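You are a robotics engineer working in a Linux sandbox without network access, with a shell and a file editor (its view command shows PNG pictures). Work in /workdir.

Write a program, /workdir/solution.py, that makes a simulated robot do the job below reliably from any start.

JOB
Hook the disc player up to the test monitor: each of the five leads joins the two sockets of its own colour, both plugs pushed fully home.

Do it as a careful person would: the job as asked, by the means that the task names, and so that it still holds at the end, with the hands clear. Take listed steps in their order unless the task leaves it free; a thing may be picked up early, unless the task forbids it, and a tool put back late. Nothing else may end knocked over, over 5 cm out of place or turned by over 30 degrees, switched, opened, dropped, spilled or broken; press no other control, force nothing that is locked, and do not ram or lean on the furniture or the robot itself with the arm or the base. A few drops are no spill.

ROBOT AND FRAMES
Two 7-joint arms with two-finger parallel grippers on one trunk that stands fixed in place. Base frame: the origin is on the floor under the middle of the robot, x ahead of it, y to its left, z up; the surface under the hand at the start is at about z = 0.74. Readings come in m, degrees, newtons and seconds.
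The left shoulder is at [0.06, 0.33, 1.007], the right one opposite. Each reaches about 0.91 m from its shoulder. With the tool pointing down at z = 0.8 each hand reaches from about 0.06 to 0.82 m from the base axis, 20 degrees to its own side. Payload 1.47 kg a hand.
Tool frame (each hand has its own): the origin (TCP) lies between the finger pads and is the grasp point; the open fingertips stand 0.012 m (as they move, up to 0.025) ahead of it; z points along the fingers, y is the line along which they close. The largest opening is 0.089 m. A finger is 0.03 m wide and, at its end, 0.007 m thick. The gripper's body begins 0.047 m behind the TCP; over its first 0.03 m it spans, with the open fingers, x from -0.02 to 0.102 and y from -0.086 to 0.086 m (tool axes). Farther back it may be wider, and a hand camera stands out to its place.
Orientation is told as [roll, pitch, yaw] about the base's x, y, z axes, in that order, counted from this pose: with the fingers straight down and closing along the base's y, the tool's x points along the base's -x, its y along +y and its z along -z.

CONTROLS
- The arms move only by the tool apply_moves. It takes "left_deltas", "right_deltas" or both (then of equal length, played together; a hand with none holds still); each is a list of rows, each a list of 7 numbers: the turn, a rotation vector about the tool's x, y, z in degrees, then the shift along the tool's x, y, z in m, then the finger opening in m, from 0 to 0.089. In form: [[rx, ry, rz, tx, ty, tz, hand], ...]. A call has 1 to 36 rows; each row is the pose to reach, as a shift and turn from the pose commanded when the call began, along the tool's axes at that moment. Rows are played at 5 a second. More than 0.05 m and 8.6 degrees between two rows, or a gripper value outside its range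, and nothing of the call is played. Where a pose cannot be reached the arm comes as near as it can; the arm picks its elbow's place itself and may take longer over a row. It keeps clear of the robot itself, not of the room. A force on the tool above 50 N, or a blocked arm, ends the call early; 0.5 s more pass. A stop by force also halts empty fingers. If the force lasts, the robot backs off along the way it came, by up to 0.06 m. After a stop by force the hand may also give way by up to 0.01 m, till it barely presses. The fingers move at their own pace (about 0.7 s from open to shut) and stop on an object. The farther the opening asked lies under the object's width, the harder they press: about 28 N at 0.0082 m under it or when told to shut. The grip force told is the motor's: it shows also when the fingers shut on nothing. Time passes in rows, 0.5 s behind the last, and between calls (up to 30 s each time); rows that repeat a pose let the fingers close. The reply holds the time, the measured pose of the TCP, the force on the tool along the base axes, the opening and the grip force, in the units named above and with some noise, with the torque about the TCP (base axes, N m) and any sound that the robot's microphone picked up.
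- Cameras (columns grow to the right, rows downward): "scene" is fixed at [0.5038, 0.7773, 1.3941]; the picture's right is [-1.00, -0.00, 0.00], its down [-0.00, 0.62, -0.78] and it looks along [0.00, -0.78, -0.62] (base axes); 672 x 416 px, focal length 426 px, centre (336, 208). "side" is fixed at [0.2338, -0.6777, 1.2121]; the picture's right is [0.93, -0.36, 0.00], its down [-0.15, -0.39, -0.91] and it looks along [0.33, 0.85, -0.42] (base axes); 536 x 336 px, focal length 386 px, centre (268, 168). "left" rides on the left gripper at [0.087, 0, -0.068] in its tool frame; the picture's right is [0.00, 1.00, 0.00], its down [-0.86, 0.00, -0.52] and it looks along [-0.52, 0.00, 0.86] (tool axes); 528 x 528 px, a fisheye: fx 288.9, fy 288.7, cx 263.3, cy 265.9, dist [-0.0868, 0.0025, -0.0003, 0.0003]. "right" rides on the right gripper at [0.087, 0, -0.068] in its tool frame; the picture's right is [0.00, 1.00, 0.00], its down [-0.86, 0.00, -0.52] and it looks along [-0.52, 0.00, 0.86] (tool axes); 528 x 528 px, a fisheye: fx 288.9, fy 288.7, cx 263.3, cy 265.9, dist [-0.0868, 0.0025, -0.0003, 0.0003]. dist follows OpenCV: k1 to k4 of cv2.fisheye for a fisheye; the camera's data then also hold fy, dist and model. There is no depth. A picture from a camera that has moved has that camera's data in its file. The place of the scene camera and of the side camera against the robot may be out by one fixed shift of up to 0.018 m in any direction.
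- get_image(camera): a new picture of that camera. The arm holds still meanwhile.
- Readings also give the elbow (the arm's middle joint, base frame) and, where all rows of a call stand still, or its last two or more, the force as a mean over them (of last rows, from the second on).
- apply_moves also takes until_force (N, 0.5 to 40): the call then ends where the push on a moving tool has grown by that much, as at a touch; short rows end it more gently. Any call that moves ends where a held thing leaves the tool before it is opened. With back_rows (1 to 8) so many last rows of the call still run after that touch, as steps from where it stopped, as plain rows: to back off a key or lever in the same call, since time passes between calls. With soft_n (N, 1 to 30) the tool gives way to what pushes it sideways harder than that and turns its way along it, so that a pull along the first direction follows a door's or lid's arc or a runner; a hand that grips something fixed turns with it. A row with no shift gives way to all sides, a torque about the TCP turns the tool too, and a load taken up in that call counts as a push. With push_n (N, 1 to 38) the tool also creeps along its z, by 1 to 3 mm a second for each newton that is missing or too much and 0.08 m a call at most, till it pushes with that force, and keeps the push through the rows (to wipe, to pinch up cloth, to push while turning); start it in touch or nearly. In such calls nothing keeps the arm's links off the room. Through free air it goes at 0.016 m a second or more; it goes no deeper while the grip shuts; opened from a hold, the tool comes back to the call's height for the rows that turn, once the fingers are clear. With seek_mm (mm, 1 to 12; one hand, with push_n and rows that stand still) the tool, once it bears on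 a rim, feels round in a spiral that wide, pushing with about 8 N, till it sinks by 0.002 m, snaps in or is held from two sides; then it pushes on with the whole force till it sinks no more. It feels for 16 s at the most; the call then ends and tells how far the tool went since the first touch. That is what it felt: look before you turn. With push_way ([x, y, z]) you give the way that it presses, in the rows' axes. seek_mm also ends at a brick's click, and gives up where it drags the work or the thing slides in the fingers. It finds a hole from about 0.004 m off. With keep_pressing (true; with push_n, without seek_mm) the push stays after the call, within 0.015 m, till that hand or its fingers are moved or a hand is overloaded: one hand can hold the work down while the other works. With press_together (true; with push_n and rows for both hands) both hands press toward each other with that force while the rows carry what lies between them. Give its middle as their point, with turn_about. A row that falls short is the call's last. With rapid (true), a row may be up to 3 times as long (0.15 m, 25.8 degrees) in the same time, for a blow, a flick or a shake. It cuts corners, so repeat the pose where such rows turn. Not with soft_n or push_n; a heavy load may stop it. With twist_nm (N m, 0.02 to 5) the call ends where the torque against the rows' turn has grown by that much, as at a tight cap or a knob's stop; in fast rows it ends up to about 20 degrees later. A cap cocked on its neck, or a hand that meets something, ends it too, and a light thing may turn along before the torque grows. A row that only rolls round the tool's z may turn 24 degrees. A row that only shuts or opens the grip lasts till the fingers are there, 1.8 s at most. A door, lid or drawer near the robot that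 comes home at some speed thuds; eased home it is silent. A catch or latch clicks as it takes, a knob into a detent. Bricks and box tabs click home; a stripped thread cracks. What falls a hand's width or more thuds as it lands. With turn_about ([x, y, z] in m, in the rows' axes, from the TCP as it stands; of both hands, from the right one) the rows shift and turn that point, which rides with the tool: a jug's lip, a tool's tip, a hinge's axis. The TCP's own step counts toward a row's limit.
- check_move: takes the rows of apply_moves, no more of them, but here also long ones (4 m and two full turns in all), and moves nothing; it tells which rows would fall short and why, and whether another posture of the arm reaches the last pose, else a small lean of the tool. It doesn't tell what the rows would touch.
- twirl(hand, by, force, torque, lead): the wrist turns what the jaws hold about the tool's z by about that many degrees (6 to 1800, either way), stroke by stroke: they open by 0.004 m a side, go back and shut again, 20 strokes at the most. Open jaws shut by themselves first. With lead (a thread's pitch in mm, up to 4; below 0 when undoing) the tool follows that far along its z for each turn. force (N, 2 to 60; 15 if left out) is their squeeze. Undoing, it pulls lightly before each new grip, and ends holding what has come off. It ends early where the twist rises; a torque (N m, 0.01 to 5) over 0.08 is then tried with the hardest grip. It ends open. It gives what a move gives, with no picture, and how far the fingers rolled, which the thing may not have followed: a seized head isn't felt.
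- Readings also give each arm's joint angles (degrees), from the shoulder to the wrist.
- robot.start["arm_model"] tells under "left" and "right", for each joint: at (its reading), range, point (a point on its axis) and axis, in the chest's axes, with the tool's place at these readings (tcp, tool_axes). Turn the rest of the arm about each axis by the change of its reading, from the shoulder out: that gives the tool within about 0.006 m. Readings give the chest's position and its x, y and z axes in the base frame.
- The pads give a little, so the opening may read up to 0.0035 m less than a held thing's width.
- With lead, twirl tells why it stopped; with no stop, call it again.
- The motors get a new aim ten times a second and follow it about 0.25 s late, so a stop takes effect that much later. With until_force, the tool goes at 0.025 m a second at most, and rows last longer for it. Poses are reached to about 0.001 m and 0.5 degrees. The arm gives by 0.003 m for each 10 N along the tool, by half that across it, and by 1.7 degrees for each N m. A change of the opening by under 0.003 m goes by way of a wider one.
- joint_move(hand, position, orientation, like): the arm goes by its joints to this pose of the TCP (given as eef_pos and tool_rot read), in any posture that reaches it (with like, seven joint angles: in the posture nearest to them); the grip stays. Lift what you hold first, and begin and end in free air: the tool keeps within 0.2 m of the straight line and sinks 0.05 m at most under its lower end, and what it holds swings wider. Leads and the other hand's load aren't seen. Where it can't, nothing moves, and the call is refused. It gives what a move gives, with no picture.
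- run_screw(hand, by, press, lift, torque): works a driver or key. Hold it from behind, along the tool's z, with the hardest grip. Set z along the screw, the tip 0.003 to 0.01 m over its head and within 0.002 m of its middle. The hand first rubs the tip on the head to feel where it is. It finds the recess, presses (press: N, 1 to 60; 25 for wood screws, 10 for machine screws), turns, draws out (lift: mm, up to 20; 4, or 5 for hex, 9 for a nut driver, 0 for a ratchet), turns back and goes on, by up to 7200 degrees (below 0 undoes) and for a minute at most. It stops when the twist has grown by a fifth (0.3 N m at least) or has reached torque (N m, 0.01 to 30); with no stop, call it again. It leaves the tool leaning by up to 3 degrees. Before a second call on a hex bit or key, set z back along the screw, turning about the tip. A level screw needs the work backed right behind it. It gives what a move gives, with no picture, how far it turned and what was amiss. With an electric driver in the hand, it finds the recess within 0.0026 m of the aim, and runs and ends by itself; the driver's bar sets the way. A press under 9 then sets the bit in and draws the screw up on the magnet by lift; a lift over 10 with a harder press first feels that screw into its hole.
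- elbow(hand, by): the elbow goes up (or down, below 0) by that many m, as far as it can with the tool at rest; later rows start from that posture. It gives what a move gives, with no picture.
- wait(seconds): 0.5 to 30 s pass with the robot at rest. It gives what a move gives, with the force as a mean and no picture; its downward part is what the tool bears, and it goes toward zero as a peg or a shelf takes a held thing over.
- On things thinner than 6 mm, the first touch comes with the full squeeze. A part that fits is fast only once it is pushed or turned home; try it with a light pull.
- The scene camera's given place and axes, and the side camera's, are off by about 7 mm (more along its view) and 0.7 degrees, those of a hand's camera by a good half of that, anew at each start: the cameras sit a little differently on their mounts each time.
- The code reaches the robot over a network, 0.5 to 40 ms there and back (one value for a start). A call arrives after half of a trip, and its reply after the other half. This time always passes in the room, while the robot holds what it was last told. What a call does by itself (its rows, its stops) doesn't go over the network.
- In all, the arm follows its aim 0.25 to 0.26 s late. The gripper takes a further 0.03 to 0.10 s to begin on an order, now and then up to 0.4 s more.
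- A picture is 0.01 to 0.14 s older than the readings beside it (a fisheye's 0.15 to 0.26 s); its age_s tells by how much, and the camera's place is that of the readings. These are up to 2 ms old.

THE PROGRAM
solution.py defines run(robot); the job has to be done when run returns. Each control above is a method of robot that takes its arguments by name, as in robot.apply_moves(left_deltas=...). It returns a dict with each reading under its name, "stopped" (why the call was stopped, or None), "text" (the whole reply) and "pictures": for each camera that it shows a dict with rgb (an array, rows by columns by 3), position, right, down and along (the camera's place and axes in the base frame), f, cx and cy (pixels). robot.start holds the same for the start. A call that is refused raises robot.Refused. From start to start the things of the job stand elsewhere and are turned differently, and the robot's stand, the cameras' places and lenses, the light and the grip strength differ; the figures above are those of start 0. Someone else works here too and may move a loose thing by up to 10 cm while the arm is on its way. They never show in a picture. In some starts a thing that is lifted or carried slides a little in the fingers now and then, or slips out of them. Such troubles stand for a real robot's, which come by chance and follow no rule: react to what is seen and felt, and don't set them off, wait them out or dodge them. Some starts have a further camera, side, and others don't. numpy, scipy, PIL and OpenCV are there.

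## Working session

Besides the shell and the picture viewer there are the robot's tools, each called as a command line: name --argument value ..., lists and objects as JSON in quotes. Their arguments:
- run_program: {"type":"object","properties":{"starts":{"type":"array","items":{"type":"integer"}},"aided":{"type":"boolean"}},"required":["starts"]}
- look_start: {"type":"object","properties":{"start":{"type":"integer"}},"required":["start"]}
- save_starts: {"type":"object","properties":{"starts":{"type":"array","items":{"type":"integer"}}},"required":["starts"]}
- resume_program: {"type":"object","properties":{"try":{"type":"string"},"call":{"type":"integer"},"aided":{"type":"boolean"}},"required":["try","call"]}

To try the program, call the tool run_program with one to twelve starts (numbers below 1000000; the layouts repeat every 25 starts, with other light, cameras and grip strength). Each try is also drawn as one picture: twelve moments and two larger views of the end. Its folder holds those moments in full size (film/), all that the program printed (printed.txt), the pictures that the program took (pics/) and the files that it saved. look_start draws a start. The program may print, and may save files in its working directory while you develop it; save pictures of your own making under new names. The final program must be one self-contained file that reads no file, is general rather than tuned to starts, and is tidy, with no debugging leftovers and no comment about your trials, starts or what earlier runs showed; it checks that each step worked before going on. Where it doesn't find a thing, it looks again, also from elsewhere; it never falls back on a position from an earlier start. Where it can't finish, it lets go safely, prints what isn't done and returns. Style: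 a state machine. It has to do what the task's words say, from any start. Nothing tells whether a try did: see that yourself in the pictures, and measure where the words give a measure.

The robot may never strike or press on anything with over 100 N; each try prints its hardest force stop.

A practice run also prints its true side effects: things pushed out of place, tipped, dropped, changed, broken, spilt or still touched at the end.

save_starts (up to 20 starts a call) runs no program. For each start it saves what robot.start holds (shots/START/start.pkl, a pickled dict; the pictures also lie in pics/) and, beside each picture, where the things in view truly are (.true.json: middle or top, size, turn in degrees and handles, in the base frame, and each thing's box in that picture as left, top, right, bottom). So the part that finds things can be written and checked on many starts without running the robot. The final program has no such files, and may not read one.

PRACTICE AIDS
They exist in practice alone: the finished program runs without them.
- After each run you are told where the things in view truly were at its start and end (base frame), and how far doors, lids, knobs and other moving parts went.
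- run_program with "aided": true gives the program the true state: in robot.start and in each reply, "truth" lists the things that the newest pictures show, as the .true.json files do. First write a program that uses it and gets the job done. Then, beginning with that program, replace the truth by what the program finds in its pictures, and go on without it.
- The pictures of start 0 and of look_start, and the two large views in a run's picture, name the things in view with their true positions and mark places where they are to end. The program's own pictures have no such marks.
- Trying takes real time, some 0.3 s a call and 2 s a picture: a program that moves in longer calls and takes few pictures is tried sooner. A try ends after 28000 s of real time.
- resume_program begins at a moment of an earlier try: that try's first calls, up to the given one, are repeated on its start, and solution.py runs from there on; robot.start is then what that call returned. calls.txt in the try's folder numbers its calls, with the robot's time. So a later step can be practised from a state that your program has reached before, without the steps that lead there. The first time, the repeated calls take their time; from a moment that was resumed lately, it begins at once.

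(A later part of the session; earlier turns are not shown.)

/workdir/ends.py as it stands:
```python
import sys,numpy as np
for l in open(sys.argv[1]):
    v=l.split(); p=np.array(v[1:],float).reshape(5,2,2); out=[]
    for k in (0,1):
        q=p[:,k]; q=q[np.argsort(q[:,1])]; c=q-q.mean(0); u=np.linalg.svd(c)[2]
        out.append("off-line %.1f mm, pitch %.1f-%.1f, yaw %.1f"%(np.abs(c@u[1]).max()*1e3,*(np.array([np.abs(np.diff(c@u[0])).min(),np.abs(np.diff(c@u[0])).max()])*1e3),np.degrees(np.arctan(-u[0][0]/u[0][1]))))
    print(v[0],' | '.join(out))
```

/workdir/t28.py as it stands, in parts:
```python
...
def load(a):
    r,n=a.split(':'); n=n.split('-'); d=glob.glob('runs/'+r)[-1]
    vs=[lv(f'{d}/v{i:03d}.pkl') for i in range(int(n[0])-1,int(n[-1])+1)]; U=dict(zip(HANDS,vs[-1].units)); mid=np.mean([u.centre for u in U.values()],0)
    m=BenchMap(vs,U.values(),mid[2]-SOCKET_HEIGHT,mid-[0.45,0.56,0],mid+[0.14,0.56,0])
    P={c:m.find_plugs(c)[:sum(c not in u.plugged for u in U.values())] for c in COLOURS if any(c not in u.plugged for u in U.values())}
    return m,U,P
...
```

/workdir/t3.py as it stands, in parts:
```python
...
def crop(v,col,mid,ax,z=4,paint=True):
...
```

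View /workdir/v/ends024.png

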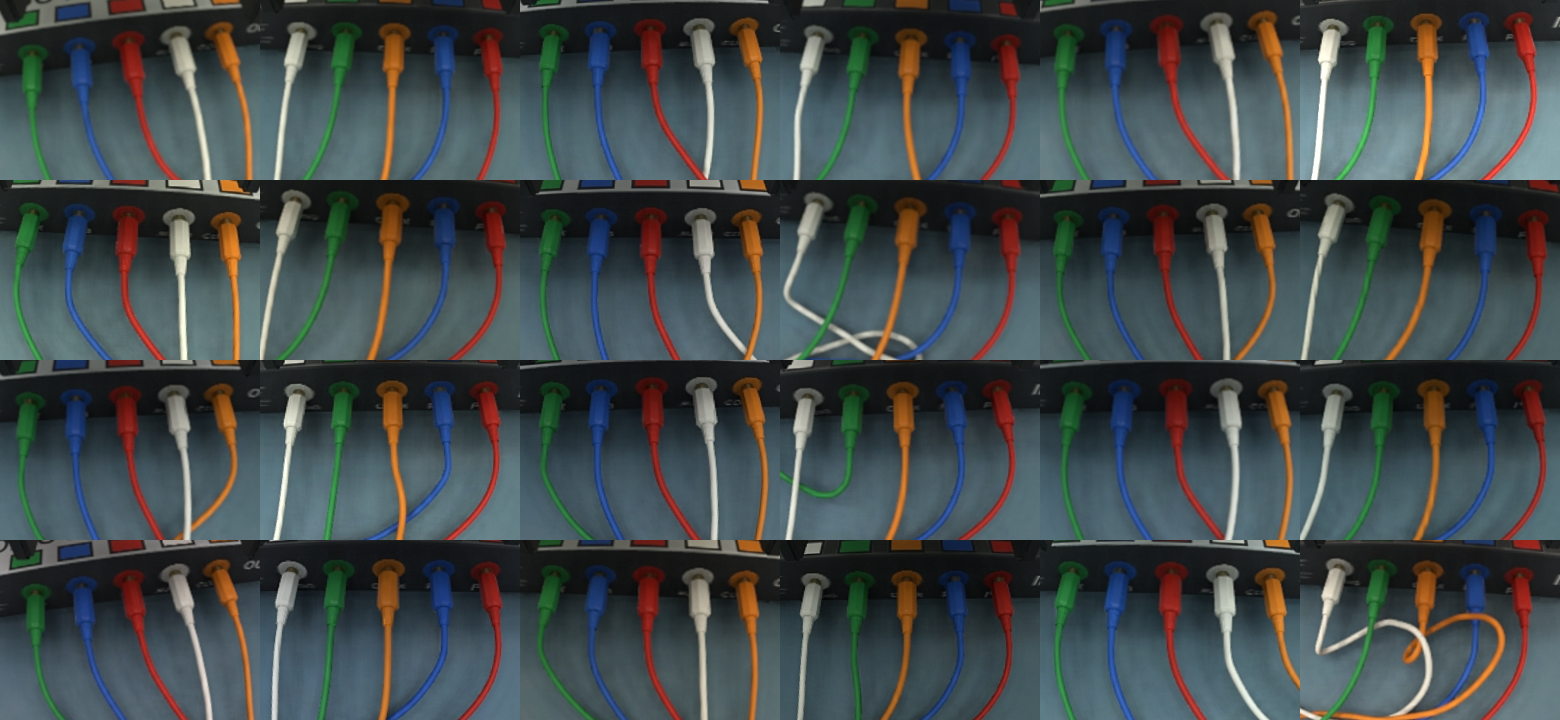

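run_program --starts '[212,213,214,215,216,217,218,219,220,221,222,224]' --aided false

```text
start 212: the program ran to its end; ended at 529 s after 303 calls; force stops 0; side effects: none; picture: runs/025_start212/film.png
truly, at the start (base frame, m): red phono lead middle [0.456, -0.03, 0.743]; red plug middle [0.488, 0.219, 0.746], turned 4.0 degrees; red plug middle [0.428, -0.28, 0.746], turned 8.0 degrees; white phono lead middle [0.544, -0.035, 0.743]; white plug middle [0.553, 0.216, 0.746], turned 13.0 degrees; white plug middle [0.54, -0.287, 0.746], turned 9.0 degrees; green phono lead middle [0.594, -0.018, 0.743]; green plug middle [0.592, 0.234, 0.746], turned 20.0 degrees; green plug middle [0.59, -0.269, 0.746], turned 8.0 degrees; orange phono lead middle [0.623, 0.059, 0.743]; orange plug middle [0.625, 0.311, 0.746], turned 13.0 degrees; orange plug middle [0.624, -0.192, 0.746], turned 21.0 degrees; blue phono lead middle [0.694, -0.02, 0.743]; blue plug middle [0.677, 0.231, 0.746], turned 15.0 degrees; blue plug middle [0.716, -0.271, 0.746], turned 24.0 degrees; blue damper middle [0.553, 0.426, 0.753], turned -90.0 degrees
truly, at the end (base frame, m): red phono lead middle [0.615, 0.015, 0.76]; red plug middle [0.732, 0.18, 0.771], turned 162.0 degrees; red plug middle [0.707, -0.155, 0.772], turned -35.0 degrees; white phono lead middle [0.59, 0.062, 0.754]; white plug middle [0.735, 0.147, 0.772], turned 96.0 degrees; white plug middle [0.705, -0.023, 0.772], turned 89.0 degrees; green phono lead middle [0.604, 0.095, 0.754]; green plug middle [0.727, 0.245, 0.772], turned 136.0 degrees; green plug middle [0.706, -0.056, 0.772], turned 89.0 degrees; orange phono lead middle [0.612, 0.029, 0.753]; orange plug middle [0.737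, 0.114, 0.772], turned 94.0 degrees; orange plug middle [0.706, -0.089, 0.772], turned 99.0 degrees; blue phono lead middle [0.616, 0.05, 0.752]; blue plug middle [0.73, 0.212, 0.772], turned 141.0 degrees; blue plug middle [0.707, -0.122, 0.772], turned -46.0 degrees; blue damper middle [0.553, 0.426, 0.753], turned -90.0 degrees
All five leads are home at both ends.

start 213: the program ran to its end; ended at 520 s after 297 calls; force stops 0; side effects: none; picture: runs/025_start213/film.png
truly, at the start (base frame, m): red phono lead middle [0.437, -0.117, 0.743]; red plug middle [0.397, 0.131, 0.746], turned 21.0 degrees; red plug middle [0.482, -0.365, 0.746], turned 25.0 degrees; white phono lead middle [0.491, 0.038, 0.743]; white plug middle [0.497, 0.289, 0.746], turned 18.0 degrees; white plug middle [0.491, -0.214, 0.746], turned 14.0 degrees; green phono lead middle [0.557, -0.101, 0.743]; green plug middle [0.537, 0.149, 0.746], turned 13.0 degrees; green plug middle [0.581, -0.351, 0.746], turned 18.0 degrees; orange phono lead middle [0.59, -0.072, 0.744]; orange plug middle [0.584, 0.178, 0.746], turned 14.0 degrees; orange plug middle [0.543, -0.317, 0.746], turned 38.0 degrees; blue phono lead middle [0.665, -0.039, 0.743]; blue plug middle [0.647, 0.212, 0.746], turned 16.0 degrees; blue plug middle [0.689, -0.29, 0.746], turned 25.0 degrees
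truly, at the end (base frame, m): red phono lead middle [0.598, -0.039, 0.759]; red plug middle [0.693, 0.145, 0.772], turned -141.0 degrees; red plug middle [0.702, -0.206, 0.772], turned 1.0 degrees; white phono lead middle [0.57, 0.025, 0.754]; white plug middle [0.695, 0.112, 0.772], turned -113.0 degrees; white plug middle [0.702, -0.074, 0.772], turned -4.0 degrees; green phono lead middle [0.586, 0.05, 0.755]; green plug middle [0.688, 0.211, 0.772], turned -109.0 degrees; green plug middle [0.701, -0.107, 0.772], turned -15.0 degrees; orange phono lead middle [0.588, -0.033, 0.756]; orange plug middle [0.697, 0.079, 0.772], turned 93.0 degrees; orange plug middle [0.702, -0.14, 0.772], turned -67.0 degrees; blue phono lead middle [0.599, 0.0, 0.753]; blue plug middle [0.691, 0.178, 0.772], turned -86.0 degrees; blue plug middle [0.702, -0.173, 0.772], turned -90.0 degrees; blue damper middle [0.503, 0.376, 0.753], turned -90.0 degrees
All five leads are home at both ends.

start 214: the program ran to its end; ended at 653 s after 355 calls; force stops 0; side effects: none; picture: runs/025_start214/film.png
truly, at the start (base frame, m): red phono lead middle [0.493, 0.011, 0.743]; red plug middle [0.445, 0.256, 0.746], turned 21.0 degrees; red plug middle [0.548, -0.232, 0.746], turned 33.0 degrees; white phono lead middle [0.503, 0.0, 0.744]; white plug middle [0.507, 0.248, 0.746], turned -164.0 degrees; white plug middle [0.489, -0.249, 0.746], turned 10.0 degrees; green phono lead middle [0.582, 0.014, 0.743]; green plug middle [0.55, 0.26, 0.746], turned 19.0 degrees; green plug middle [0.636, -0.23, 0.746], turned 27.0 degrees; orange phono lead middle [0.577, 0.138, 0.744]; orange plug middle [0.567, 0.388, 0.746], turned 15.0 degrees; orange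 plug middle [0.571, -0.11, 0.747], turned 82.0 degrees; blue phono lead middle [0.611, 0.137, 0.743]; blue plug middle [0.595, 0.385, 0.746], turned 17.0 degrees; blue plug middle [0.667, -0.108, 0.746], turned 61.0 degrees
truly, at the end (base frame, m): red phono lead middle [0.562, 0.078, 0.758]; red plug middle [0.666, 0.242, 0.772], turned -110.0 degrees; red plug middle [0.664, -0.095, 0.772], turned 59.0 degrees; white phono lead middle [0.54, 0.128, 0.753]; white plug middle [0.668, 0.209, 0.772], turned 93.0 degrees; white plug middle [0.672, 0.037, 0.772], turned 86.0 degrees; green phono lead middle [0.594, 0.144, 0.756]; green plug middle [0.664, 0.308, 0.772], turned -86.0 degrees; green plug middle [0.67, 0.004, 0.772], turned 97.0 degrees; orange phono lead middle [0.575, 0.118, 0.753]; orange plug middle [0.669, 0.176, 0.772], turned -96.0 degrees; orange plug middle [0.668, -0.029, 0.772], turned 87.0 degrees; blue phono lead middle [0.564, 0.107, 0.753]; blue plug middle [0.665, 0.275, 0.772], turned -151.0 degrees; blue plug middle [0.666, -0.062, 0.772], turned -72.0 degrees; blue damper middle [0.503, 0.476, 0.753], turned -90.0 degrees
All five leads are home at both ends.

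start 215: the program ran to its end; ended at 591 s after 330 calls; force stops 0; side effects: none; picture: runs/025_start215/film.png
truly, at the start (base frame, m): red phono lead middle [0.406, 0.041, 0.743]; red plug middle [0.346, 0.285, 0.746], turned 25.0 degrees; red plug middle [0.471, -0.202, 0.746], turned 29.0 degrees; white phono lead middle [0.535, 0.001, 0.743]; white plug middle [0.522, 0.252, 0.746], turned 23.0 degrees; white plug middle [0.553, -0.25, 0.746], turned 18.0 degrees; green phono lead middle [0.64, -0.019, 0.744]; green plug middle [0.656, 0.23, 0.746], turned 11.0 degrees; green plug middle [0.633, -0.269, 0.746], turned 6.0 degrees; orange phono lead middle [0.565, 0.127, 0.743]; orange plug middle [0.548, 0.378, 0.746], turned 14.0 degrees; orange plug middle [0.587, -0.124, 0.746], turned 23.0 degrees; blue phono lead middle [0.643, 0.119, 0.743]; blue plug middle [0.631, 0.36, 0.746], turned 137.0 degrees; blue plug middle [0.663, -0.122, 0.746], turned 156.0 degrees
truly, at the end (base frame, m): red phono lead middle [0.595, 0.078, 0.76]; red plug middle [0.702, 0.24, 0.772], turned -140.0 degrees; red plug middle [0.697, -0.093, 0.772], turned 24.0 degrees; white phono lead middle [0.603, 0.08, 0.758]; white plug middle [0.702, 0.207, 0.772], turned -116.0 degrees; white plug middle [0.698, 0.039, 0.772], turned -92.0 degrees; green phono lead middle [0.587, 0.156, 0.756]; green plug middle [0.701, 0.306, 0.772], turned -90.0 degrees; green plug middle [0.697, 0.006, 0.772], turned 87.0 degrees; orange phono lead middle [0.586, 0.113, 0.756]; orange plug middle [0.702, 0.174, 0.772], turned 125.0 degrees; orange plug middle [0.697, -0.027, 0.772], turned 89.0 degrees; blue phono lead middle [0.598, 0.113, 0.752]; blue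 plug middle [0.701, 0.273, 0.772], turned 176.0 degrees; blue plug middle [0.697, -0.06, 0.772], turned 42.0 degrees; blue damper middle [0.503, 0.476, 0.753], turned -90.0 degrees
All five leads are home at both ends.

start 216: the program ran to its end; ended at 528 s after 302 calls; force stops 0; side effects: none; picture: runs/025_start216/film.png
truly, at the start (base frame, m): red phono lead middle [0.422, -0.021, 0.743]; red plug middle [0.442, 0.229, 0.746], turned 7.0 degrees; red plug middle [0.407, -0.272, 0.746], turned 11.0 degrees; white phono lead middle [0.476, 0.075, 0.743]; white plug middle [0.462, 0.326, 0.746], turned 18.0 degrees; white plug middle [0.496, -0.176, 0.746], turned 14.0 degrees; green phono lead middle [0.588, -0.021, 0.743]; green plug middle [0.571, 0.23, 0.746], turned 89.0 degrees; green plug middle [0.61, -0.272, 0.746], turned 15.0 degrees; orange phono lead middle [0.561, 0.052, 0.743]; orange plug middle [0.594, 0.302, 0.746], turned 0.0 degrees; orange plug middle [0.533, -0.198, 0.746], turned 10.0 degrees; blue phono lead middle [0.637, 0.072, 0.743]; blue plug middle [0.64, 0.324, 0.746], turned 11.0 degrees; blue plug middle [0.639, -0.179, 0.746], turned 20.0 degrees; blue damper middle [0.503, 0.426, 0.753], turned -90.0 degrees
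truly, at the end (base frame, m): red phono lead middle [0.555, 0.035, 0.759]; red plug middle [0.66, 0.195, 0.772], turned -91.0 degrees; red plug middle [0.66, -0.142, 0.772], turned 49.0 degrees; white phono lead middle [0.54, 0.081, 0.754]; white plug middle [0.659, 0.162, 0.772], turned -158.0 degrees; white plug middle [0.68, -0.012, 0.772], turned 80.0 degrees; green phono lead middle [0.571, 0.099, 0.756]; green plug middle [0.661, 0.261, 0.772], turned -51.0 degrees; green plug middle [0.675, -0.045, 0.772], turned -150.0 degrees; orange phono lead middle [0.55, 0.054, 0.753]; orange plug middle [0.658, 0.129, 0.772], turned -87.0 degrees; orange plug middle [0.67, -0.077, 0.772], turned -132.0 degrees; blue phono lead middle [0.566, 0.071, 0.754]; blue plug middle [0.66, 0.228, 0.772], turned -91.0 degrees; blue plug middle [0.665, -0.11, 0.772], turned -98.0 degrees; blue damper middle [0.503, 0.426, 0.753], turned -90.0 degrees
All five leads are home at both ends.

start 217: the program ran to its end; ended at 525 s after 299 calls; force stops 0; side effects: none; picture: runs/025_start217/film.png
truly, at the start (base frame, m): red phono lead middle [0.426, 0.037, 0.744]; red plug middle [0.414, 0.288, 0.746], turned -178.0 degrees; red plug middle [0.438, -0.214, 0.746], turned 3.0 degrees; white phono lead middle [0.437, -0.028, 0.743]; white plug middle [0.361, 0.211, 0.746], turned -161.0 degrees; white plug middle [0.475, -0.274, 0.746], turned 3.0 degrees; green phono lead middle [0.518, 0.033, 0.743]; green plug middle [0.497, 0.283, 0.746], turned 22.0 degrees; green plug middle [0.544, -0.217, 0.746], turned 18.0 degrees; orange phono lead middle [0.631, -0.018, 0.743]; orange plug middle [0.607, 0.229, 0.746], turned 10.0 degrees; orange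 plug middle [0.675, -0.264, 0.746], turned 102.0 degrees; blue phono lead middle [0.607, 0.055, 0.744]; blue plug middle [0.64, 0.303, 0.746], turned -1.0 degrees; blue plug middle [0.615, -0.192, 0.746], turned 151.0 degrees
truly, at the end (base frame, m): red phono lead middle [0.596, 0.018, 0.76]; red plug middle [0.682, 0.194, 0.772], turned -92.0 degrees; red plug middle [0.702, -0.156, 0.772], turned -90.0 degrees; white phono lead middle [0.563, 0.078, 0.756]; white plug middle [0.681, 0.161, 0.772], turned 102.0 degrees; white plug middle [0.702, -0.024, 0.772], turned 89.0 degrees; green phono lead middle [0.585, 0.104, 0.756]; green plug middle [0.685, 0.26, 0.772], turned 88.0 degrees; green plug middle [0.702, -0.057, 0.772], turned 89.0 degrees; orange phono lead middle [0.569, 0.027, 0.751]; orange plug middle [0.679, 0.128, 0.772], turned 130.0 degrees; orange plug middle [0.701, -0.09, 0.772], turned -7.0 degrees; blue phono lead middle [0.596, 0.053, 0.754]; blue plug middle [0.684, 0.227, 0.772], turned -145.0 degrees; blue plug middle [0.702, -0.123, 0.772], turned -55.0 degrees; blue damper middle [0.503, 0.426, 0.753], turned -90.0 degrees
All five leads are home at both ends.

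start 218: the program ran to its end; ended at 623 s after 350 calls; force stops 0; side effects: none; picture: runs/025_start218/film.png
truly, at the start (base frame, m): red phono lead middle [0.436, 0.01, 0.743]; red plug middle [0.437, 0.262, 0.746], turned 12.0 degrees; red plug middle [0.44, -0.241, 0.746], turned 29.0 degrees; white phono lead middle [0.475, 0.151, 0.743]; white plug middle [0.504, 0.401, 0.746], turned 13.0 degrees; white plug middle [0.458, -0.1, 0.746], turned 6.0 degrees; green phono lead middle [0.536, 0.164, 0.743]; green plug middle [0.545, 0.415, 0.746], turned 16.0 degrees; green plug middle [0.533, -0.087, 0.746], turned 11.0 degrees; orange phono lead middle [0.645, 0.062, 0.743]; orange plug middle [0.604, 0.31, 0.746], turned 31.0 degrees; orange plug middle [0.69, -0.184, 0.746], turned 24.0 degrees; blue phono lead middle [0.626, 0.077, 0.744]; blue plug middle [0.671, 0.325, 0.746], turned -10.0 degrees; blue plug middle [0.61, -0.174, 0.746], turned 171.0 degrees; test monitor middle [0.773, 0.015, 0.844], turned -90.0 degrees
truly, at the end (base frame, m): red phono lead middle [0.586, 0.134, 0.755]; red plug middle [0.681, 0.302, 0.772], turned -131.0 degrees; red plug middle [0.674, -0.05, 0.772], turned -8.0 degrees; white phono lead middle [0.55, 0.189, 0.755]; white plug middle [0.68, 0.269, 0.772], turned 165.0 degrees; white plug middle [0.675, 0.082, 0.772], turned 91.0 degrees; green phono lead middle [0.574, 0.202, 0.752]; green plug middle [0.684, 0.368, 0.772], turned -171.0 degrees; green plug middle [0.675, 0.049, 0.772], turned -90.0 degrees; orange phono lead middle [0.56, 0.155, 0.753]; orange plug middle [0.678, 0.236, 0.772], turned -170.0 degrees; orange plug middle [0.674, 0.016, 0.772], turned 89.0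 degrees; blue phono lead middle [0.584, 0.167, 0.753]; blue plug middle [0.683, 0.335, 0.772], turned 89.0 degrees; blue plug middle [0.674, -0.017, 0.772], turned 89.0 degrees; blue damper middle [0.503, 0.526, 0.753], turned -90.0 degrees
All five leads are home at both ends.

start 219: the program ran to its end; ended at 566 s after 325 calls; force stops 0; side effects: none; picture: runs/025_start219/film.png
truly, at the start (base frame, m): red phono lead middle [0.425, 0.068, 0.743]; red plug middle [0.46, 0.317, 0.746], turned 3.0 degrees; red plug middle [0.394, -0.181, 0.746], turned 7.0 degrees; white phono lead middle [0.469, 0.062, 0.743]; white plug middle [0.508, 0.311, 0.746], turned 6.0 degrees; white plug middle [0.436, -0.187, 0.746], turned 2.0 degrees; green phono lead middle [0.542, 0.131, 0.743]; green plug middle [0.545, 0.383, 0.746], turned 17.0 degrees; green plug middle [0.544, -0.12, 0.746], turned 13.0 degrees; orange phono lead middle [0.663, 0.062, 0.743]; orange plug middle [0.655, 0.313, 0.746], turned 12.0 degrees; orange plug middle [0.675, -0.19, 0.746], turned 21.0 degrees; blue phono lead middle [0.621, 0.142, 0.743]; blue plug middle [0.613, 0.394, 0.746], turned 13.0 degrees; blue plug middle [0.633, -0.109, 0.746], turned 22.0 degrees
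truly, at the end (base frame, m): red phono lead middle [0.578, 0.108, 0.759]; red plug middle [0.673, 0.275, 0.772], turned -106.0 degrees; red plug middle [0.688, -0.062, 0.772], turned -30.0 degrees; white phono lead middle [0.551, 0.162, 0.755]; white plug middle [0.672, 0.242, 0.772], turned 168.0 degrees; white plug middle [0.687, 0.07, 0.772], turned -89.0 degrees; green phono lead middle [0.569, 0.191, 0.755]; green plug middle [0.673, 0.341, 0.772], turned -78.0 degrees; green plug middle [0.687, 0.037, 0.772], turned 87.0 degrees; orange phono lead middle [0.554, 0.114, 0.752]; orange plug middle [0.672, 0.209, 0.772], turned 179.0 degrees; orange plug middle [0.688, 0.004, 0.772], turned 88.0 degrees; blue phono lead middle [0.58, 0.141, 0.752]; blue plug middle [0.673, 0.308, 0.772], turned 166.0 degrees; blue plug middle [0.688, -0.029, 0.772], turned 89.0 degrees; blue damper middle [0.503, 0.526, 0.753], turned -90.0 degrees
All five leads are home at both ends.

start 220: the program ran to its end; ended at 524 s after 298 calls; force stops 0; side effects: none; picture: runs/025_start220/film.png
truly, at the start (base frame, m): red phono lead middle [0.505, -0.015, 0.744]; red plug middle [0.474, 0.228, 0.746], turned 150.0 degrees; red plug middle [0.566, -0.256, 0.746], turned -172.0 degrees; white phono lead middle [0.444, 0.031, 0.743]; white plug middle [0.452, 0.282, 0.746], turned 13.0 degrees; white plug middle [0.44, -0.221, 0.746], turned 9.0 degrees; green phono lead middle [0.514, 0.039, 0.744]; green plug middle [0.553, 0.286, 0.746], turned 6.0 degrees; green plug middle [0.477, -0.21, 0.746], turned 173.0 degrees; orange phono lead middle [0.533, 0.082, 0.743]; orange plug middle [0.495, 0.328, 0.746], turned 121.0 degrees; orange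 plug middle [0.569, -0.163, 0.746], turned 30.0 degrees; blue phono lead middle [0.656, -0.007, 0.743]; blue plug middle [0.627, 0.242, 0.746], turned 18.0 degrees; blue plug middle [0.691, -0.256, 0.746], turned 27.0 degrees; blue damper middle [0.503, 0.476, 0.753], turned -90.0 degrees
truly, at the end (base frame, m): red phono lead middle [0.584, 0.064, 0.758]; red plug middle [0.69, 0.231, 0.772], turned -87.0 degrees; red plug middle [0.68, -0.111, 0.772], turned -93.0 degrees; white phono lead middle [0.559, 0.115, 0.757]; white plug middle [0.692, 0.198, 0.772], turned -87.0 degrees; white plug middle [0.686, 0.021, 0.772], turned -93.0 degrees; green phono lead middle [0.575, 0.144, 0.754]; green plug middle [0.687, 0.297, 0.772], turned -87.0 degrees; green plug middle [0.685, -0.012, 0.772], turned -91.0 degrees; orange phono lead middle [0.566, 0.085, 0.753]; orange plug middle [0.693, 0.165, 0.772], turned 105.0 degrees; orange plug middle [0.684, -0.045, 0.772], turned 87.0 degrees; blue phono lead middle [0.584, 0.095, 0.753]; blue plug middle [0.688, 0.264, 0.772], turned -107.0 degrees; blue plug middle [0.682, -0.078, 0.772], turned -28.0 degrees; blue damper middle [0.503, 0.476, 0.753], turned -90.0 degrees
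All five leads are home at both ends.

start 221: the program ran to its end; ended at 620 s after 343 calls; force stops 0; side effects: none; picture: runs/025_start221/film.png
truly, at the start (base frame, m): red phono lead middle [0.464, -0.058, 0.743]; red plug middle [0.413, 0.188, 0.746], turned 21.0 degrees; red plug middle [0.52, -0.304, 0.746], turned 14.0 degrees; white phono lead middle [0.497, 0.047, 0.744]; white plug middle [0.516, 0.297, 0.746], turned -1.0 degrees; white plug middle [0.431, -0.189, 0.746], turned 57.0 degrees; green phono lead middle [0.639, -0.02, 0.743]; green plug middle [0.671, 0.226, 0.746], turned 4.0 degrees; green plug middle [0.624, -0.269, 0.746], turned 10.0 degrees; orange phono lead middle [0.601, 0.061, 0.743]; orange plug middle [0.605, 0.312, 0.746], turned 7.0 degrees; orange plug middle [0.602, -0.191, 0.746], turned 12.0 degrees; blue phono lead middle [0.682, -0.053, 0.744]; blue plug middle [0.624, 0.193, 0.746], turned 85.0 degrees; blue plug middle [0.73, -0.3, 0.746], turned 11.0 degrees; blue damper middle [0.503, 0.426, 0.753], turned -90.0 degrees
truly, at the end (base frame, m): red phono lead middle [0.585, 0.017, 0.76]; red plug middle [0.687, 0.184, 0.772], turned 176.0 degrees; red plug middle [0.692, -0.155, 0.772], turned 60.0 degrees; white phono lead middle [0.564, 0.065, 0.755]; white plug middle [0.689, 0.151, 0.772], turned 94.0 degrees; white plug middle [0.7, -0.023, 0.772], turned 86.0 degrees; green phono lead middle [0.582, 0.085, 0.751]; green plug middle [0.683, 0.25, 0.772], turned 139.0 degrees; green plug middle [0.698, -0.056, 0.772], turned -88.0 degrees; orange phono lead middle [0.574, 0.041, 0.752]; orange plug middle [0.691, 0.118, 0.772], turned -108.0 degrees; orange plug middle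 [0.696, -0.089, 0.772], turned -68.0 degrees; blue phono lead middle [0.589, 0.054, 0.755]; blue plug middle [0.685, 0.217, 0.772], turned 112.0 degrees; blue plug middle [0.694, -0.122, 0.772], turned 84.0 degrees; blue damper middle [0.503, 0.426, 0.753], turned -90.0 degrees
All five leads are home at both ends.

start 222: the program ran to its end; ended at 520 s after 297 calls; force stops 0; side effects: none; picture: runs/025_start222/film.png
truly, at the start (base frame, m): red phono lead middle [0.466, 0.097, 0.744]; red plug middle [0.456, 0.347, 0.746], turned 42.0 degrees; red plug middle [0.48, -0.153, 0.746], turned 49.0 degrees; white phono lead middle [0.476, 0.045, 0.743]; white plug middle [0.509, 0.294, 0.746], turned 1.0 degrees; white plug middle [0.445, -0.205, 0.746], turned 3.0 degrees; green phono lead middle [0.578, -0.005, 0.743]; green plug middle [0.659, 0.228, 0.747], turned 78.0 degrees; green plug middle [0.53, -0.248, 0.746], turned -5.0 degrees; orange phono lead middle [0.617, 0.0, 0.744]; orange plug middle [0.599, 0.251, 0.746], turned 5.0 degrees; orange plug middle [0.645, -0.249, 0.746], turned 49.0 degrees; blue phono lead middle [0.64, 0.127, 0.743]; blue plug middle [0.613, 0.376, 0.746], turned 13.0 degrees; blue plug middle [0.67, -0.121, 0.746], turned 35.0 degrees; blue damper middle [0.503, 0.476, 0.753], turned -90.0 degrees
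truly, at the end (base frame, m): red phono lead middle [0.592, 0.073, 0.758]; red plug middle [0.69, 0.248, 0.772], turned 158.0 degrees; red plug middle [0.689, -0.105, 0.772], turned -59.0 degrees; white phono lead middle [0.564, 0.129, 0.754]; white plug middle [0.691, 0.215, 0.772], turned 163.0 degrees; white plug middle [0.694, 0.027, 0.772], turned -90.0 degrees; green phono lead middle [0.594, 0.135, 0.758]; green plug middle [0.688, 0.314, 0.772], turned -131.0 degrees; green plug middle [0.693, -0.006, 0.772], turned 87.0 degrees; orange phono lead middle [0.595, 0.067, 0.753]; orange plug middle [0.692, 0.182, 0.772], turned 92.0 degrees; orange plug middle [0.692, -0.039, 0.772], turned -111.0 degrees; blue phono lead middle [0.596, 0.112, 0.754]; blue plug middle [0.689, 0.281, 0.772], turned -104.0 degrees; blue plug middle [0.691, -0.072, 0.772], turned -91.0 degrees; blue damper middle [0.503, 0.476, 0.753], turned -90.0 degrees
All five leads are home at both ends.

start 224: the program ran to its end; ended at 646 s after 349 calls; force stops 0; side effects: none; picture: runs/025_start224/film.png
truly, at the start (base frame, m): red phono lead middle [0.457, -0.056, 0.743]; red plug middle [0.429, 0.193, 0.746], turned 18.0 degrees; red plug middle [0.491, -0.306, 0.746], turned 22.0 degrees; white phono lead middle [0.498, 0.082, 0.743]; white plug middle [0.488, 0.333, 0.746], turned 22.0 degrees; white plug middle [0.514, -0.169, 0.746], turned 18.0 degrees; green phono lead middle [0.605, -0.032, 0.743]; green plug middle [0.614, 0.219, 0.746], turned 16.0 degrees; green plug middle [0.602, -0.283, 0.746], turned 11.0 degrees; orange phono lead middle [0.549, -0.021, 0.743]; orange plug middle [0.571, 0.229, 0.746], turned 5.0 degrees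; orange plug middle [0.531, -0.272, 0.746], turned 14.0 degrees; blue phono lead middle [0.694, 0.137, 0.743]; blue plug middle [0.761, 0.38, 0.746], turned -22.0 degrees; blue plug middle [0.633, -0.107, 0.746], turned 49.0 degrees; test monitor middle [0.789, -0.094, 0.844], turned -87.0 degrees
truly, at the end (base frame, m): red phono lead middle [0.586, 0.004, 0.758]; red plug middle [0.684, 0.171, 0.772], turned 121.0 degrees; red plug middle [0.694, -0.165, 0.772], turned 93.0 degrees; white phono lead middle [0.559, 0.053, 0.755]; white plug middle [0.69, 0.139, 0.772], turned -101.0 degrees; white plug middle [0.687, -0.033, 0.772], turned -32.0 degrees; green phono lead middle [0.575, 0.065, 0.754]; green plug middle [0.673, 0.236, 0.772], turned 100.0 degrees; green plug middle [0.688, -0.066, 0.772], turned 47.0 degrees; orange phono lead middle [0.569, 0.012, 0.753]; orange plug middle [0.696, 0.106, 0.772], turned -96.0 degrees; orange plug middle [0.69, -0.099, 0.772], turned -73.0 degrees; blue phono lead middle [0.583, 0.024, 0.756]; blue plug middle [0.679, 0.203, 0.772], turned 113.0 degrees; blue plug middle [0.692, -0.132, 0.772], turned -60.0 degrees; blue damper middle [0.503, 0.426, 0.753], turned -90.0 degrees
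All five leads are home at both ends.
```

```bash
cd /workdir && cat > ends025.txt <<'EOF'
212 .732 .18 .707 -.155 .735 .147 .705 -.023 .727 .245 .706 -.056 .737 .114 .706 -.089 .73 .212 .707 -.122
213 .693 .145 .702 -.206 .695 .112 .702 -.074 .688 .211 .701 -.107 .697 .079 .702 -.14 .691 .178 .702 -.173
214 .666 .242 .664 -.095 .668 .209 .672 .037 .664 .308 .67 .004 .669 .176 .668 -.029 .665 .275 .666 -.062
215 .702 .24 .697 -.093 .702 .207 .698 .039 .701 .306 .697 .006 .702 .174 .697 -.027 .701 .273 .697 -.06
216 .66 .195 .66 -.142 .659 .162 .68 -.012 .661 .261 .675 -.045 .658 .129 .67 -.077 .66 .228 .665 -.11
217 .682 .194 .702 -.156 .681 .161 .702 -.024 .685 .26 .702 -.057 .679 .128 .701 -.09 .684 .227 .702 -.123
218 .681 .302 .674 -.05 .68 .269 .675 .082 .684 .368 .675 .049 .678 .236 .674 .016 .683 .335 .674 -.017
219 .673 .275 .688 -.062 .672 .242 .687 .07 .673 .341 .687 .037 .672 .209 .688 .004 .673 .308 .688 -.029
220 .69 .231 .68 -.111 .692 .198 .686 .021 .687 .297 .685 -.012 .693 .165 .684 -.045 .688 .264 .682 -.078
221 .687 .184 .692 -.155 .689 .151 .7 -.023 .683 .25 .698 -.056 .691 .118 .696 -.089 .685 .217 .694 -.122
222 .69 .248 .689 -.105 .691 .215 .694 .027 .688 .314 .693 -.006 .692 .182 .692 -.039 .689 .281 .691 -.072
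224 .684 .171 .694 -.165 .69 .139 .687 -.033 .673 .236 .688 -.066 .696 .106 .69 -.099 .679 .203 .692 -.132
EOF
python3 ends.py ends025.txt
python3 - <<'EOF'
from PIL import Image
import glob
ims=[]
for s in list(range(212,223))+[224]:
    fs=sorted(glob.glob(f'/workdir/runs/025_start{s}/pics/*.png'))
    l=[f for f in fs if 'left' in f][-1]; r=[f for f in fs if 'right' in f][-1]
    for f in (l,r):
        im=Image.open(f).convert('RGB').crop((134,150,394,330)).rotate(180); ims.append(im)
W,H=260,180
sheet=Image.new('RGB',(W*6,H*4))
for i,im in enumerate(ims): sheet.paste(im,((i%6)*W,(i//6)*H))
sheet.save('/workdir/v/ends025.png')
EOF
cut -d' ' -f4- runs/025_start214/calls.txt | sort | uniq -c | head; ls runs/025_start214/pics | head -8; cat runs/025_start214/pics/$(ls runs/025_start214/pics | grep json | sed -n 20p) | head -c 900
```

```text
212 off-line 0.3 mm, pitch 32.1-33.1, yaw 4.4 | off-line 0.3 mm, pitch 33.0-33.0, yaw 0.9
213 off-line 0.4 mm, pitch 33.1-33.1, yaw 3.8 | off-line 0.7 mm, pitch 33.0-33.0, yaw 0.2
214 off-line 0.4 mm, pitch 33.0-33.1, yaw 2.3 | off-line 0.0 mm, pitch 33.1-33.1, yaw -3.5
215 off-line 0.4 mm, pitch 33.0-33.0, yaw 0.5 | off-line 0.4 mm, pitch 33.0-33.0, yaw -0.3
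216 off-line 0.4 mm, pitch 33.0-33.0, yaw -1.2 | off-line 0.0 mm, pitch 32.4-33.4, yaw -8.7
217 off-line 0.3 mm, pitch 33.0-33.1, yaw -2.6 | off-line 0.8 mm, pitch 33.0-33.0, yaw -0.0
218 off-line 0.3 mm, pitch 33.0-33.1, yaw -2.6 | off-line 0.4 mm, pitch 33.0-33.0, yaw -0.5
219 off-line 0.4 mm, pitch 33.0-33.0, yaw -0.5 | off-line 0.4 mm, pitch 33.0-33.0, yaw 0.5
220 off-line 0.4 mm, pitch 33.0-33.1, yaw 2.8 | off-line 0.6 mm, pitch 33.0-33.1, yaw -2.6
221 off-line 0.0 mm, pitch 33.1-33.1, yaw 3.5 | off-line 0.0 mm, pitch 33.1-33.1, yaw -3.5
222 off-line 0.0 mm, pitch 33.0-33.0, yaw 1.7 | off-line 0.4 mm, pitch 33.0-33.1, yaw -2.1
224 off-line 0.4 mm, pitch 32.4-33.5, yaw 10.0 | off-line 0.4 mm, pitch 33.0-33.1, yaw 3.1
    276 apply_moves
      3 elbow
     74 get_image
      2 joint_move
000_left.json
000_left.png
000_right.json
000_right.png
000_scene.json
000_scene.png
000_side.json
000_side.png
{"position": [0.4114, 0.3565, 1.0671], "right": [0.0004, 1.0, 0.0013], "down": [0.8562, -0.001, 0.5168], "along": [0.5168, 0.0009, -0.8562], "f": 288.9, "cx": 263.3, "cy": 265.9, "fy": 288.7, "dist": [-0.0868, 0.0025, -0.0003, 0.0003], "model": "fisheye", "age_s": 0.238}
```

View /workdir/v/ends025.png

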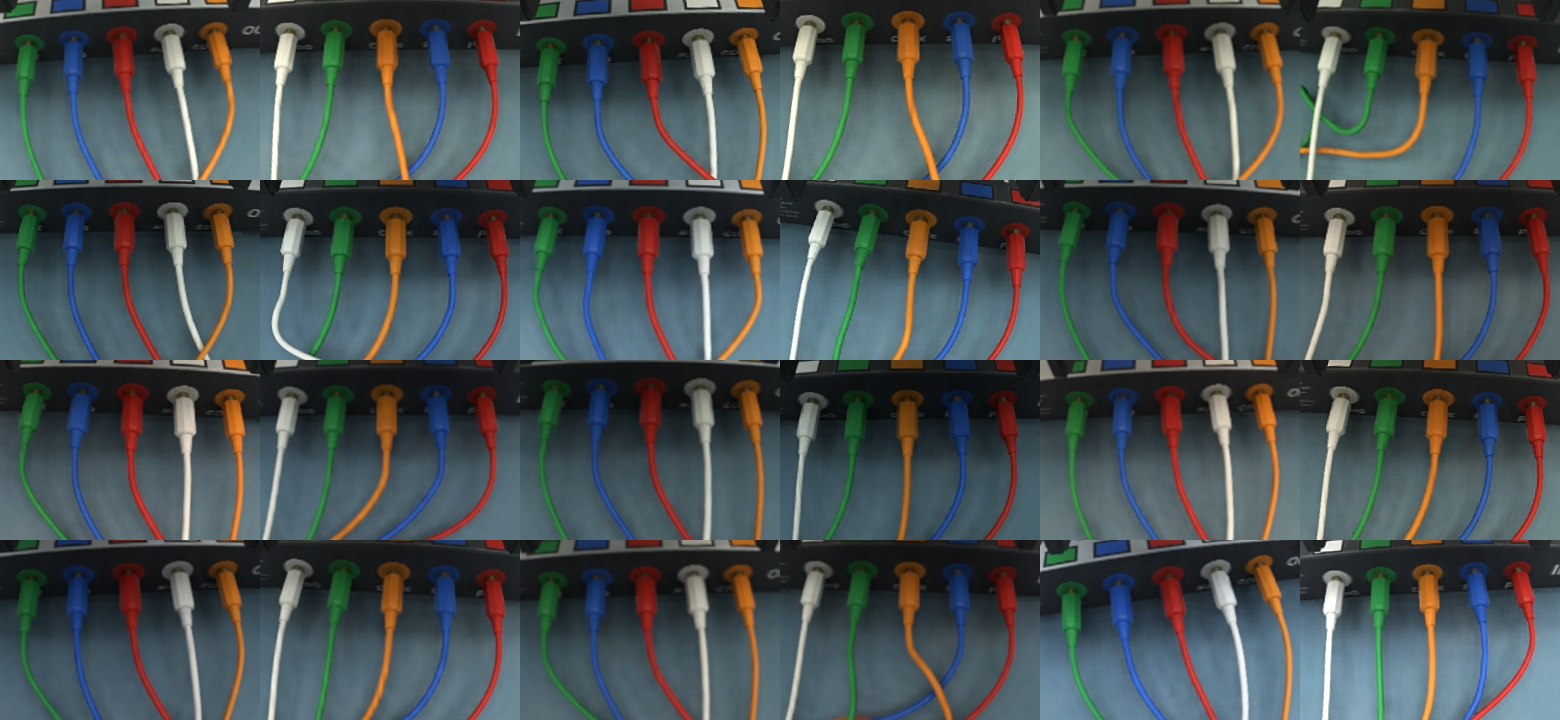

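```bash
cd /workdir && cat > seq.py <<'EOF'
import sys,glob,json,numpy as np,os
for d in sorted(glob.glob('runs/'+sys.argv[1]+'*')):
    calls=[l.split() for l in open(d+'/calls.txt')]
    gi=[k for k,c in enumerate(calls) if c[3]=='get_image']
    fs=sorted(glob.glob(d+'/pics/*.json'))
    fs=[f for f in fs if not os.path.basename(f).startswith('000') and 'true' not in f]
    out=[]
    for n,(f,k) in enumerate(zip(fs,gi)):
        j=json.load(open(f)); p=j['position']; nxt=gi[n+1] if n+1<len(gi) else len(calls)
        h='L' if 'left' in f else 'R'
        if n<12: continue
        if p[2]>0.98: 
            if h=='L': out.append('|')
            continue
        out.append('%s%d:%d'%(h,n+1,nxt-k-1))
    print(d[5:],len(calls),' '.join(out))
EOF
python3 seq.py 024; python3 seq.py 025
```

```text
024_start200 301 | L15:9 L16:11 L17:1 | R20:9 R21:11 R22:1 | R25:9 R26:11 R27:1 | L30:9 L31:11 L32:1 | R35:9 R36:11 R37:1 | L40:9 L41:11 L42:1 | L45:9 L46:11 L47:2 | R50:9 R51:14 R52:1 | R55:9 R56:12 R57:1 | L60:9 L61:11 L62:1 L63:0 R64:1
024_start201 327 | R15:9 R16:11 R17:1 | R20:9 R21:11 R22:1 | L25:9 L26:15 | L29:9 L30:11 L31:1 | L34:9 L35:11 L36:1 | R39:9 R40:11 R41:1 | L44:9 L45:11 L46:2 | R49:9 R50:12 R51:1 | L54:9 L55:11 L56:1 | R59:9 R60:11 R61:1 | L64:9 L65:11 L66:1 L67:0 R68:1
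024_start202 297 | L15:9 L16:11 L17:1 | R20:9 R21:11 R22:1 | R25:9 R26:11 R27:1 | R30:9 R31:11 R32:1 | L35:9 L36:11 L37:2 | L40:9 L41:11 L42:1 | L45:9 L46:11 L47:1 | R50:9 R51:11 R52:1 | R55:9 R56:11 R57:1 | L60:9 L61:11 L62:1 L63:0 R64:1
024_start203 329 | L15:9 L16:11 L17:1 | R20:11 L21:14 | R24:9 R25:11 R26:1 | R29:9 R30:11 R31:1 | R34:9 R35:11 R36:1 | R39:9 R40:11 R41:1 | R44:9 R45:11 R46:1 | L49:9 L50:11 L51:2 | L54:9 L55:12 L56:1 | L59:9 L60:11 L61:1 | L64:9 L65:11 L66:1 L67:0 R68:1
024_start204 298 | R15:9 R16:11 R17:1 | R20:9 R21:11 R22:1 | L25:9 L26:12 L27:1 | L30:9 L31:11 L32:2 | L35:9 L36:11 L37:1 | R40:9 R41:11 R42:1 | R45:9 R46:11 R47:1 | L50:9 L51:11 L52:1 | R55:9 R56:11 R57:1 | L60:9 L61:11 L62:1 L63:0 R64:1
024_start205 312 | L15:11 | R18:9 R19:11 R20:1 | R23:9 R24:11 R25:1 | L28:9 L29:11 L30:1 | R33:9 R34:12 R35:1 | L38:9 L39:11 L40:1 | L43:9 L44:11 L45:1 | R48:9 R49:11 R50:1 | L53:9 L54:11 L55:1 | R58:9 R59:11 R60:1 | L63:9 L64:11 L65:1 L66:0 R67:1
024_start206 297 | R15:9 R16:11 R17:1 | L20:9 L21:11 L22:1 | R25:9 R26:11 R27:1 | R30:9 R31:11 R32:1 | R35:9 R36:11 R37:1 | L40:9 L41:11 L42:2 | R45:9 R46:11 R47:1 | L50:9 L51:11 L52:1 | L55:9 L56:12 L57:1 | L60:9 L61:11 L62:1 L63:0 R64:1
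024_start207 297 | R15:9 R16:11 R17:1 | L20:9 L21:11 L22:1 | R25:9 R26:11 R27:1 | R30:9 R31:11 R32:1 | L35:9 L36:11 L37:1 | R40:9 R41:11 R42:1 | R45:9 R46:11 R47:1 | L50:9 L51:11 L52:1 | L55:9 L56:11 L57:2 | L60:9 L61:11 L62:1 L63:0 R64:1
024_start208 296 | L15:9 L16:11 L17:1 | L20:9 L21:11 L22:1 | R25:9 R26:11 R27:1 | R30:9 R31:11 R32:1 | R35:9 R36:11 R37:1 | L40:9 L41:11 L42:1 | R45:9 R46:11 R47:1 | L50:9 L51:11 L52:2 | L55:9 L56:11 L57:1 | R60:9 R61:11 R62:1 L63:0 R64:1
024_start209 312 | R15:9 R16:11 R17:1 | L20:10 | R23:9 R24:11 R25:1 | R28:9 R29:11 R30:1 | L33:9 L34:11 L35:1 | R38:9 R39:11 R40:1 | L43:9 L44:11 L45:1 | L48:9 L49:11 L50:2 | L53:9 L54:12 L55:1 | L58:9 L59:11 L60:1 | R63:9 R64:11 R65:1 L66:0 R67:1
024_start210 316 | L15:9 L16:11 L17:1 | R20:9 R21:11 R22:1 | R25:9 R26:11 R27:1 | R30:9 R31:11 R32:1 | R35:9 R36:13 R37:1 | L40:9 L41:11 L42:1 | L45:9 L46:13 L47:2 | R50:9 R51:12 R52:1 | L55:10 | L58:9 L59:11 L60:1 | L63:9 L64:11 L65:1 L66:0 R67:1
024_start211 295 R14:9 R15:11 R16:1 | R19:9 R20:12 R21:1 | R24:9 R25:11 R26:1 | L29:9 L30:11 L31:1 | R34:9 R35:11 R36:1 | R39:9 R40:11 R41:1 | L44:9 L45:11 L46:1 | L49:9 L50:11 L51:1 | L54:9 L55:11 L56:1 | L59:9 L60:11 L61:1 L62:0 R63:1
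025_start212 303 | R15:9 R16:11 R17:1 | R20:9 R21:11 R22:1 | L25:9 L26:12 L27:1 | L30:9 L31:13 L32:1 | R35:9 R36:11 R37:1 | R40:9 R41:11 R42:1 | L45:9 L46:11 L47:2 | L50:9 L51:11 L52:1 | R55:9 R56:12 R57:1 | L60:9 L61:13 L62:1 L63:0 R64:1
025_start213 297 | R15:9 R16:11 R17:1 | R20:9 R21:11 R22:1 | L25:9 L26:11 L27:1 | R30:9 R31:11 R32:1 | L35:9 L36:11 L37:2 | L40:9 L41:11 L42:1 | L45:9 L46:11 L47:1 | R50:9 R51:11 R52:1 | R55:9 R56:11 R57:1 | L60:9 L61:11 L62:1 L63:0 R64:1
025_start214 355 | R15:10 | R18:9 R19:11 R20:1 | L23:9 L24:11 L25:1 | R28:9 R29:15 | R32:9 R33:11 R34:1 | L37:9 L38:11 L39:1 | R42:9 R43:11 R44:1 | R47:9 R48:11 R49:1 | R52:9 R53:11 R54:1 | L57:9 L58:11 L59:1 | L62:10 | L65:9 L66:11 L67:2 | L70:9 L71:11 L72:1 L73:0 R74:1
025_start215 330 | R15:9 R16:11 R17:1 | R20:9 R21:12 R22:1 | L25:9 L26:11 L27:1 | R30:9 R31:11 R32:1 | R35:9 R36:11 R37:1 | L40:9 L41:11 L42:1 | L45:9 L46:11 L47:2 | L50:10 | R53:9 R54:11 R55:1 | L58:13 | L61:9 L62:11 L63:1 | L66:9 L67:11 L68:1 L69:0 R70:1
025_start216 302 | R15:9 R16:11 R17:1 | L20:9 L21:13 L22:1 | R25:9 R26:12 R27:1 | R30:9 R31:12 R32:1 | L35:9 L36:11 L37:1 | R40:9 R41:11 R42:1 | R45:9 R46:12 R47:1 | L50:9 L51:11 L52:2 | L55:9 L56:11 L57:1 | L60:9 L61:11 L62:1 L63:0 R64:1
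025_start217 299 | R15:9 R16:12 R17:1 | L20:9 L21:11 L22:1 | R25:9 R26:11 R27:1 | L30:9 L31:11 L32:1 | R35:9 R36:11 R37:1 | L40:9 L41:11 L42:2 | R45:9 R46:11 R47:1 | L50:9 L51:11 L52:1 | L55:9 L56:11 L57:2 | R60:9 R61:11 R62:1 L63:0 R64:1
025_start218 350 | L15:10 | R18:9 R19:12 R20:1 | L23:13 | L26:9 L27:11 L28:1 | L31:9 L32:11 L33:2 | L36:9 L37:11 L38:1 | L41:9 L42:11 L43:1 | L46:9 L47:11 L48:1 | R51:13 | R54:9 R55:14 R56:1 | R59:9 R60:11 R61:1 | R64:9 R65:11 R66:1 | R69:9 R70:11 R71:1 L72:0 R73:1
025_start219 325 | R15:9 R16:11 R17:1 | L20:10 | L23:9 L24:11 L25:1 | R28:9 R29:11 R30:1 | R33:9 R34:11 R35:1 | R38:9 R39:11 R40:1 | R43:9 R44:11 R45:1 | L48:9 L49:11 L50:1 | L53:9 L54:11 L55:1 | L58:10 | L61:9 L62:11 L63:2 | L66:9 L67:11 L68:1 L69:0 R70:1
025_start220 298 | R15:9 R16:11 R17:1 | L20:9 L21:11 L22:1 | R25:9 R26:11 R27:1 | R30:9 R31:11 R32:1 | L35:9 L36:11 L37:2 | R40:9 R41:11 R42:1 | L45:9 L46:11 L47:1 | L50:9 L51:12 L52:1 | R55:9 R56:11 R57:1 | L60:9 L61:11 L62:1 L63:0 R64:1
025_start221 343 | R15:9 R16:11 R17:1 | L20:11 R21:14 | L24:12 | L27:9 L28:11 L29:1 | L32:9 L33:11 L34:1 | L37:9 L38:11 L39:1 | R42:9 R43:11 R44:1 | R47:9 R48:11 R49:1 | R52:9 R53:11 R54:1 | L57:9 L58:11 L59:1 | R62:9 R63:11 R64:1 | L67:9 L68:11 L69:1 L70:0 R71:1
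025_start222 297 | R15:9 R16:11 R17:1 | R20:9 R21:11 R22:1 | R25:9 R26:11 R27:1 | L30:9 L31:11 L32:1 | R35:9 R36:11 R37:1 | L40:9 L41:11 L42:1 | L45:9 L46:11 L47:1 | L50:9 L51:11 L52:2 | L55:9 L56:11 L57:1 | R60:9 R61:11 R62:1 L63:0 R64:1
025_start224 349 | L15:9 L16:11 L17:1 | R20:11 L21:15 | R24:9 R25:11 R26:1 | R29:9 R30:11 R31:1 | R34:9 R35:12 R36:1 | L39:10 | L42:9 L43:14 L44:1 | L47:9 L48:12 L49:1 | L52:9 L53:11 L54:1 | L57:9 L58:11 L59:2 | R62:9 R63:11 R64:1 | R67:9 R68:11 R69:1 L70:0 R71:1
```

```bash
cd /workdir && python3 - <<'EOF'
from PIL import Image, ImageDraw
import glob,os
def pic(run,n):
    fs=[f for f in sorted(glob.glob(f'/workdir/runs/{run}/pics/*.png')) if not os.path.basename(f).startswith('000')]
    im=Image.open(fs[n-1]).convert('RGB').crop((64,40,464,400)).rotate(180); ImageDraw.Draw(im).text((4,4),f'{run} {n}',fill='yellow'); return im
rows=[[('025_start221',n) for n in (22,24,25,27)],[('024_start205',n) for n in (13,15,16,21)],[('024_start201',26),('024_start201',27),('025_start214',29),('025_start214',31)]]
sheet=Image.new('RGB',(1600,1080))
for r,row in enumerate(rows):
    for c,(run,n) in enumerate(row): sheet.paste(pic(run,n),(c*400,r*360))
sheet.save('v/a.png')
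EOF
awk '$4=="get_image"{n++} n==24' runs/025_start221/calls.txt | tr '\n' ';'; echo; awk '$4=="get_image"{n++} n==15' runs/024_start205/calls.txt | tr '\n' ';'; echo;  awk '$4=="get_image"{n++} n==26' runs/024_start201/calls.txt | tr '\n' ';'; echo; awk '$4=="get_image"{n++} n==29' runs/025_start214/calls.txt | tr '\n' ';'
```

```text
83 149.2 s get_image;84 150.2 s apply_moves;85 151.6 s apply_moves;86 152.9 s apply_moves;87 154.4 s apply_moves;88 155.1 s apply_moves;89 156.6 s apply_moves;90 159.3 s apply_moves;91 161.0 s apply_moves;92 162.4 s apply_moves;93 163.7 s apply_moves;94 167.6 s apply_moves;95 168.6 s elbow;
25 34.3 s get_image;26 35.3 s apply_moves;27 36.7 s apply_moves;28 38.0 s apply_moves;29 39.5 s apply_moves;30 40.2 s apply_moves;31 41.6 s apply_moves;32 48.6 s apply_moves;33 50.7 s apply_moves;34 52.0 s apply_moves;35 53.3 s apply_moves;36 56.6 s apply_moves;
90 150.3 s get_image;91 151.6 s apply_moves;92 153.3 s apply_moves;93 154.0 s apply_moves;94 154.7 s apply_moves;95 156.7 s apply_moves;96 157.9 s apply_moves;97 164.5 s apply_moves;98 165.2 s apply_moves;99 166.8 s apply_moves;100 169.0 s apply_moves;101 176.0 s apply_moves;102 180.0 s apply_moves;103 181.3 s apply_moves;104 182.6 s apply_moves;105 186.4 s apply_moves;
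105 186.1 s get_image;106 187.4 s apply_moves;107 189.1 s apply_moves;108 189.9 s apply_moves;109 190.6 s apply_moves;110 193.6 s apply_moves;111 195.3 s apply_moves;112 212.4 s apply_moves;113 213.1 s apply_moves;114 214.4 s apply_moves;115 216.7 s apply_moves;116 223.2 s apply_moves;117 226.9 s apply_moves;118 228.3 s apply_moves;119 229.6 s apply_moves;120 233.9 s apply_moves;
```

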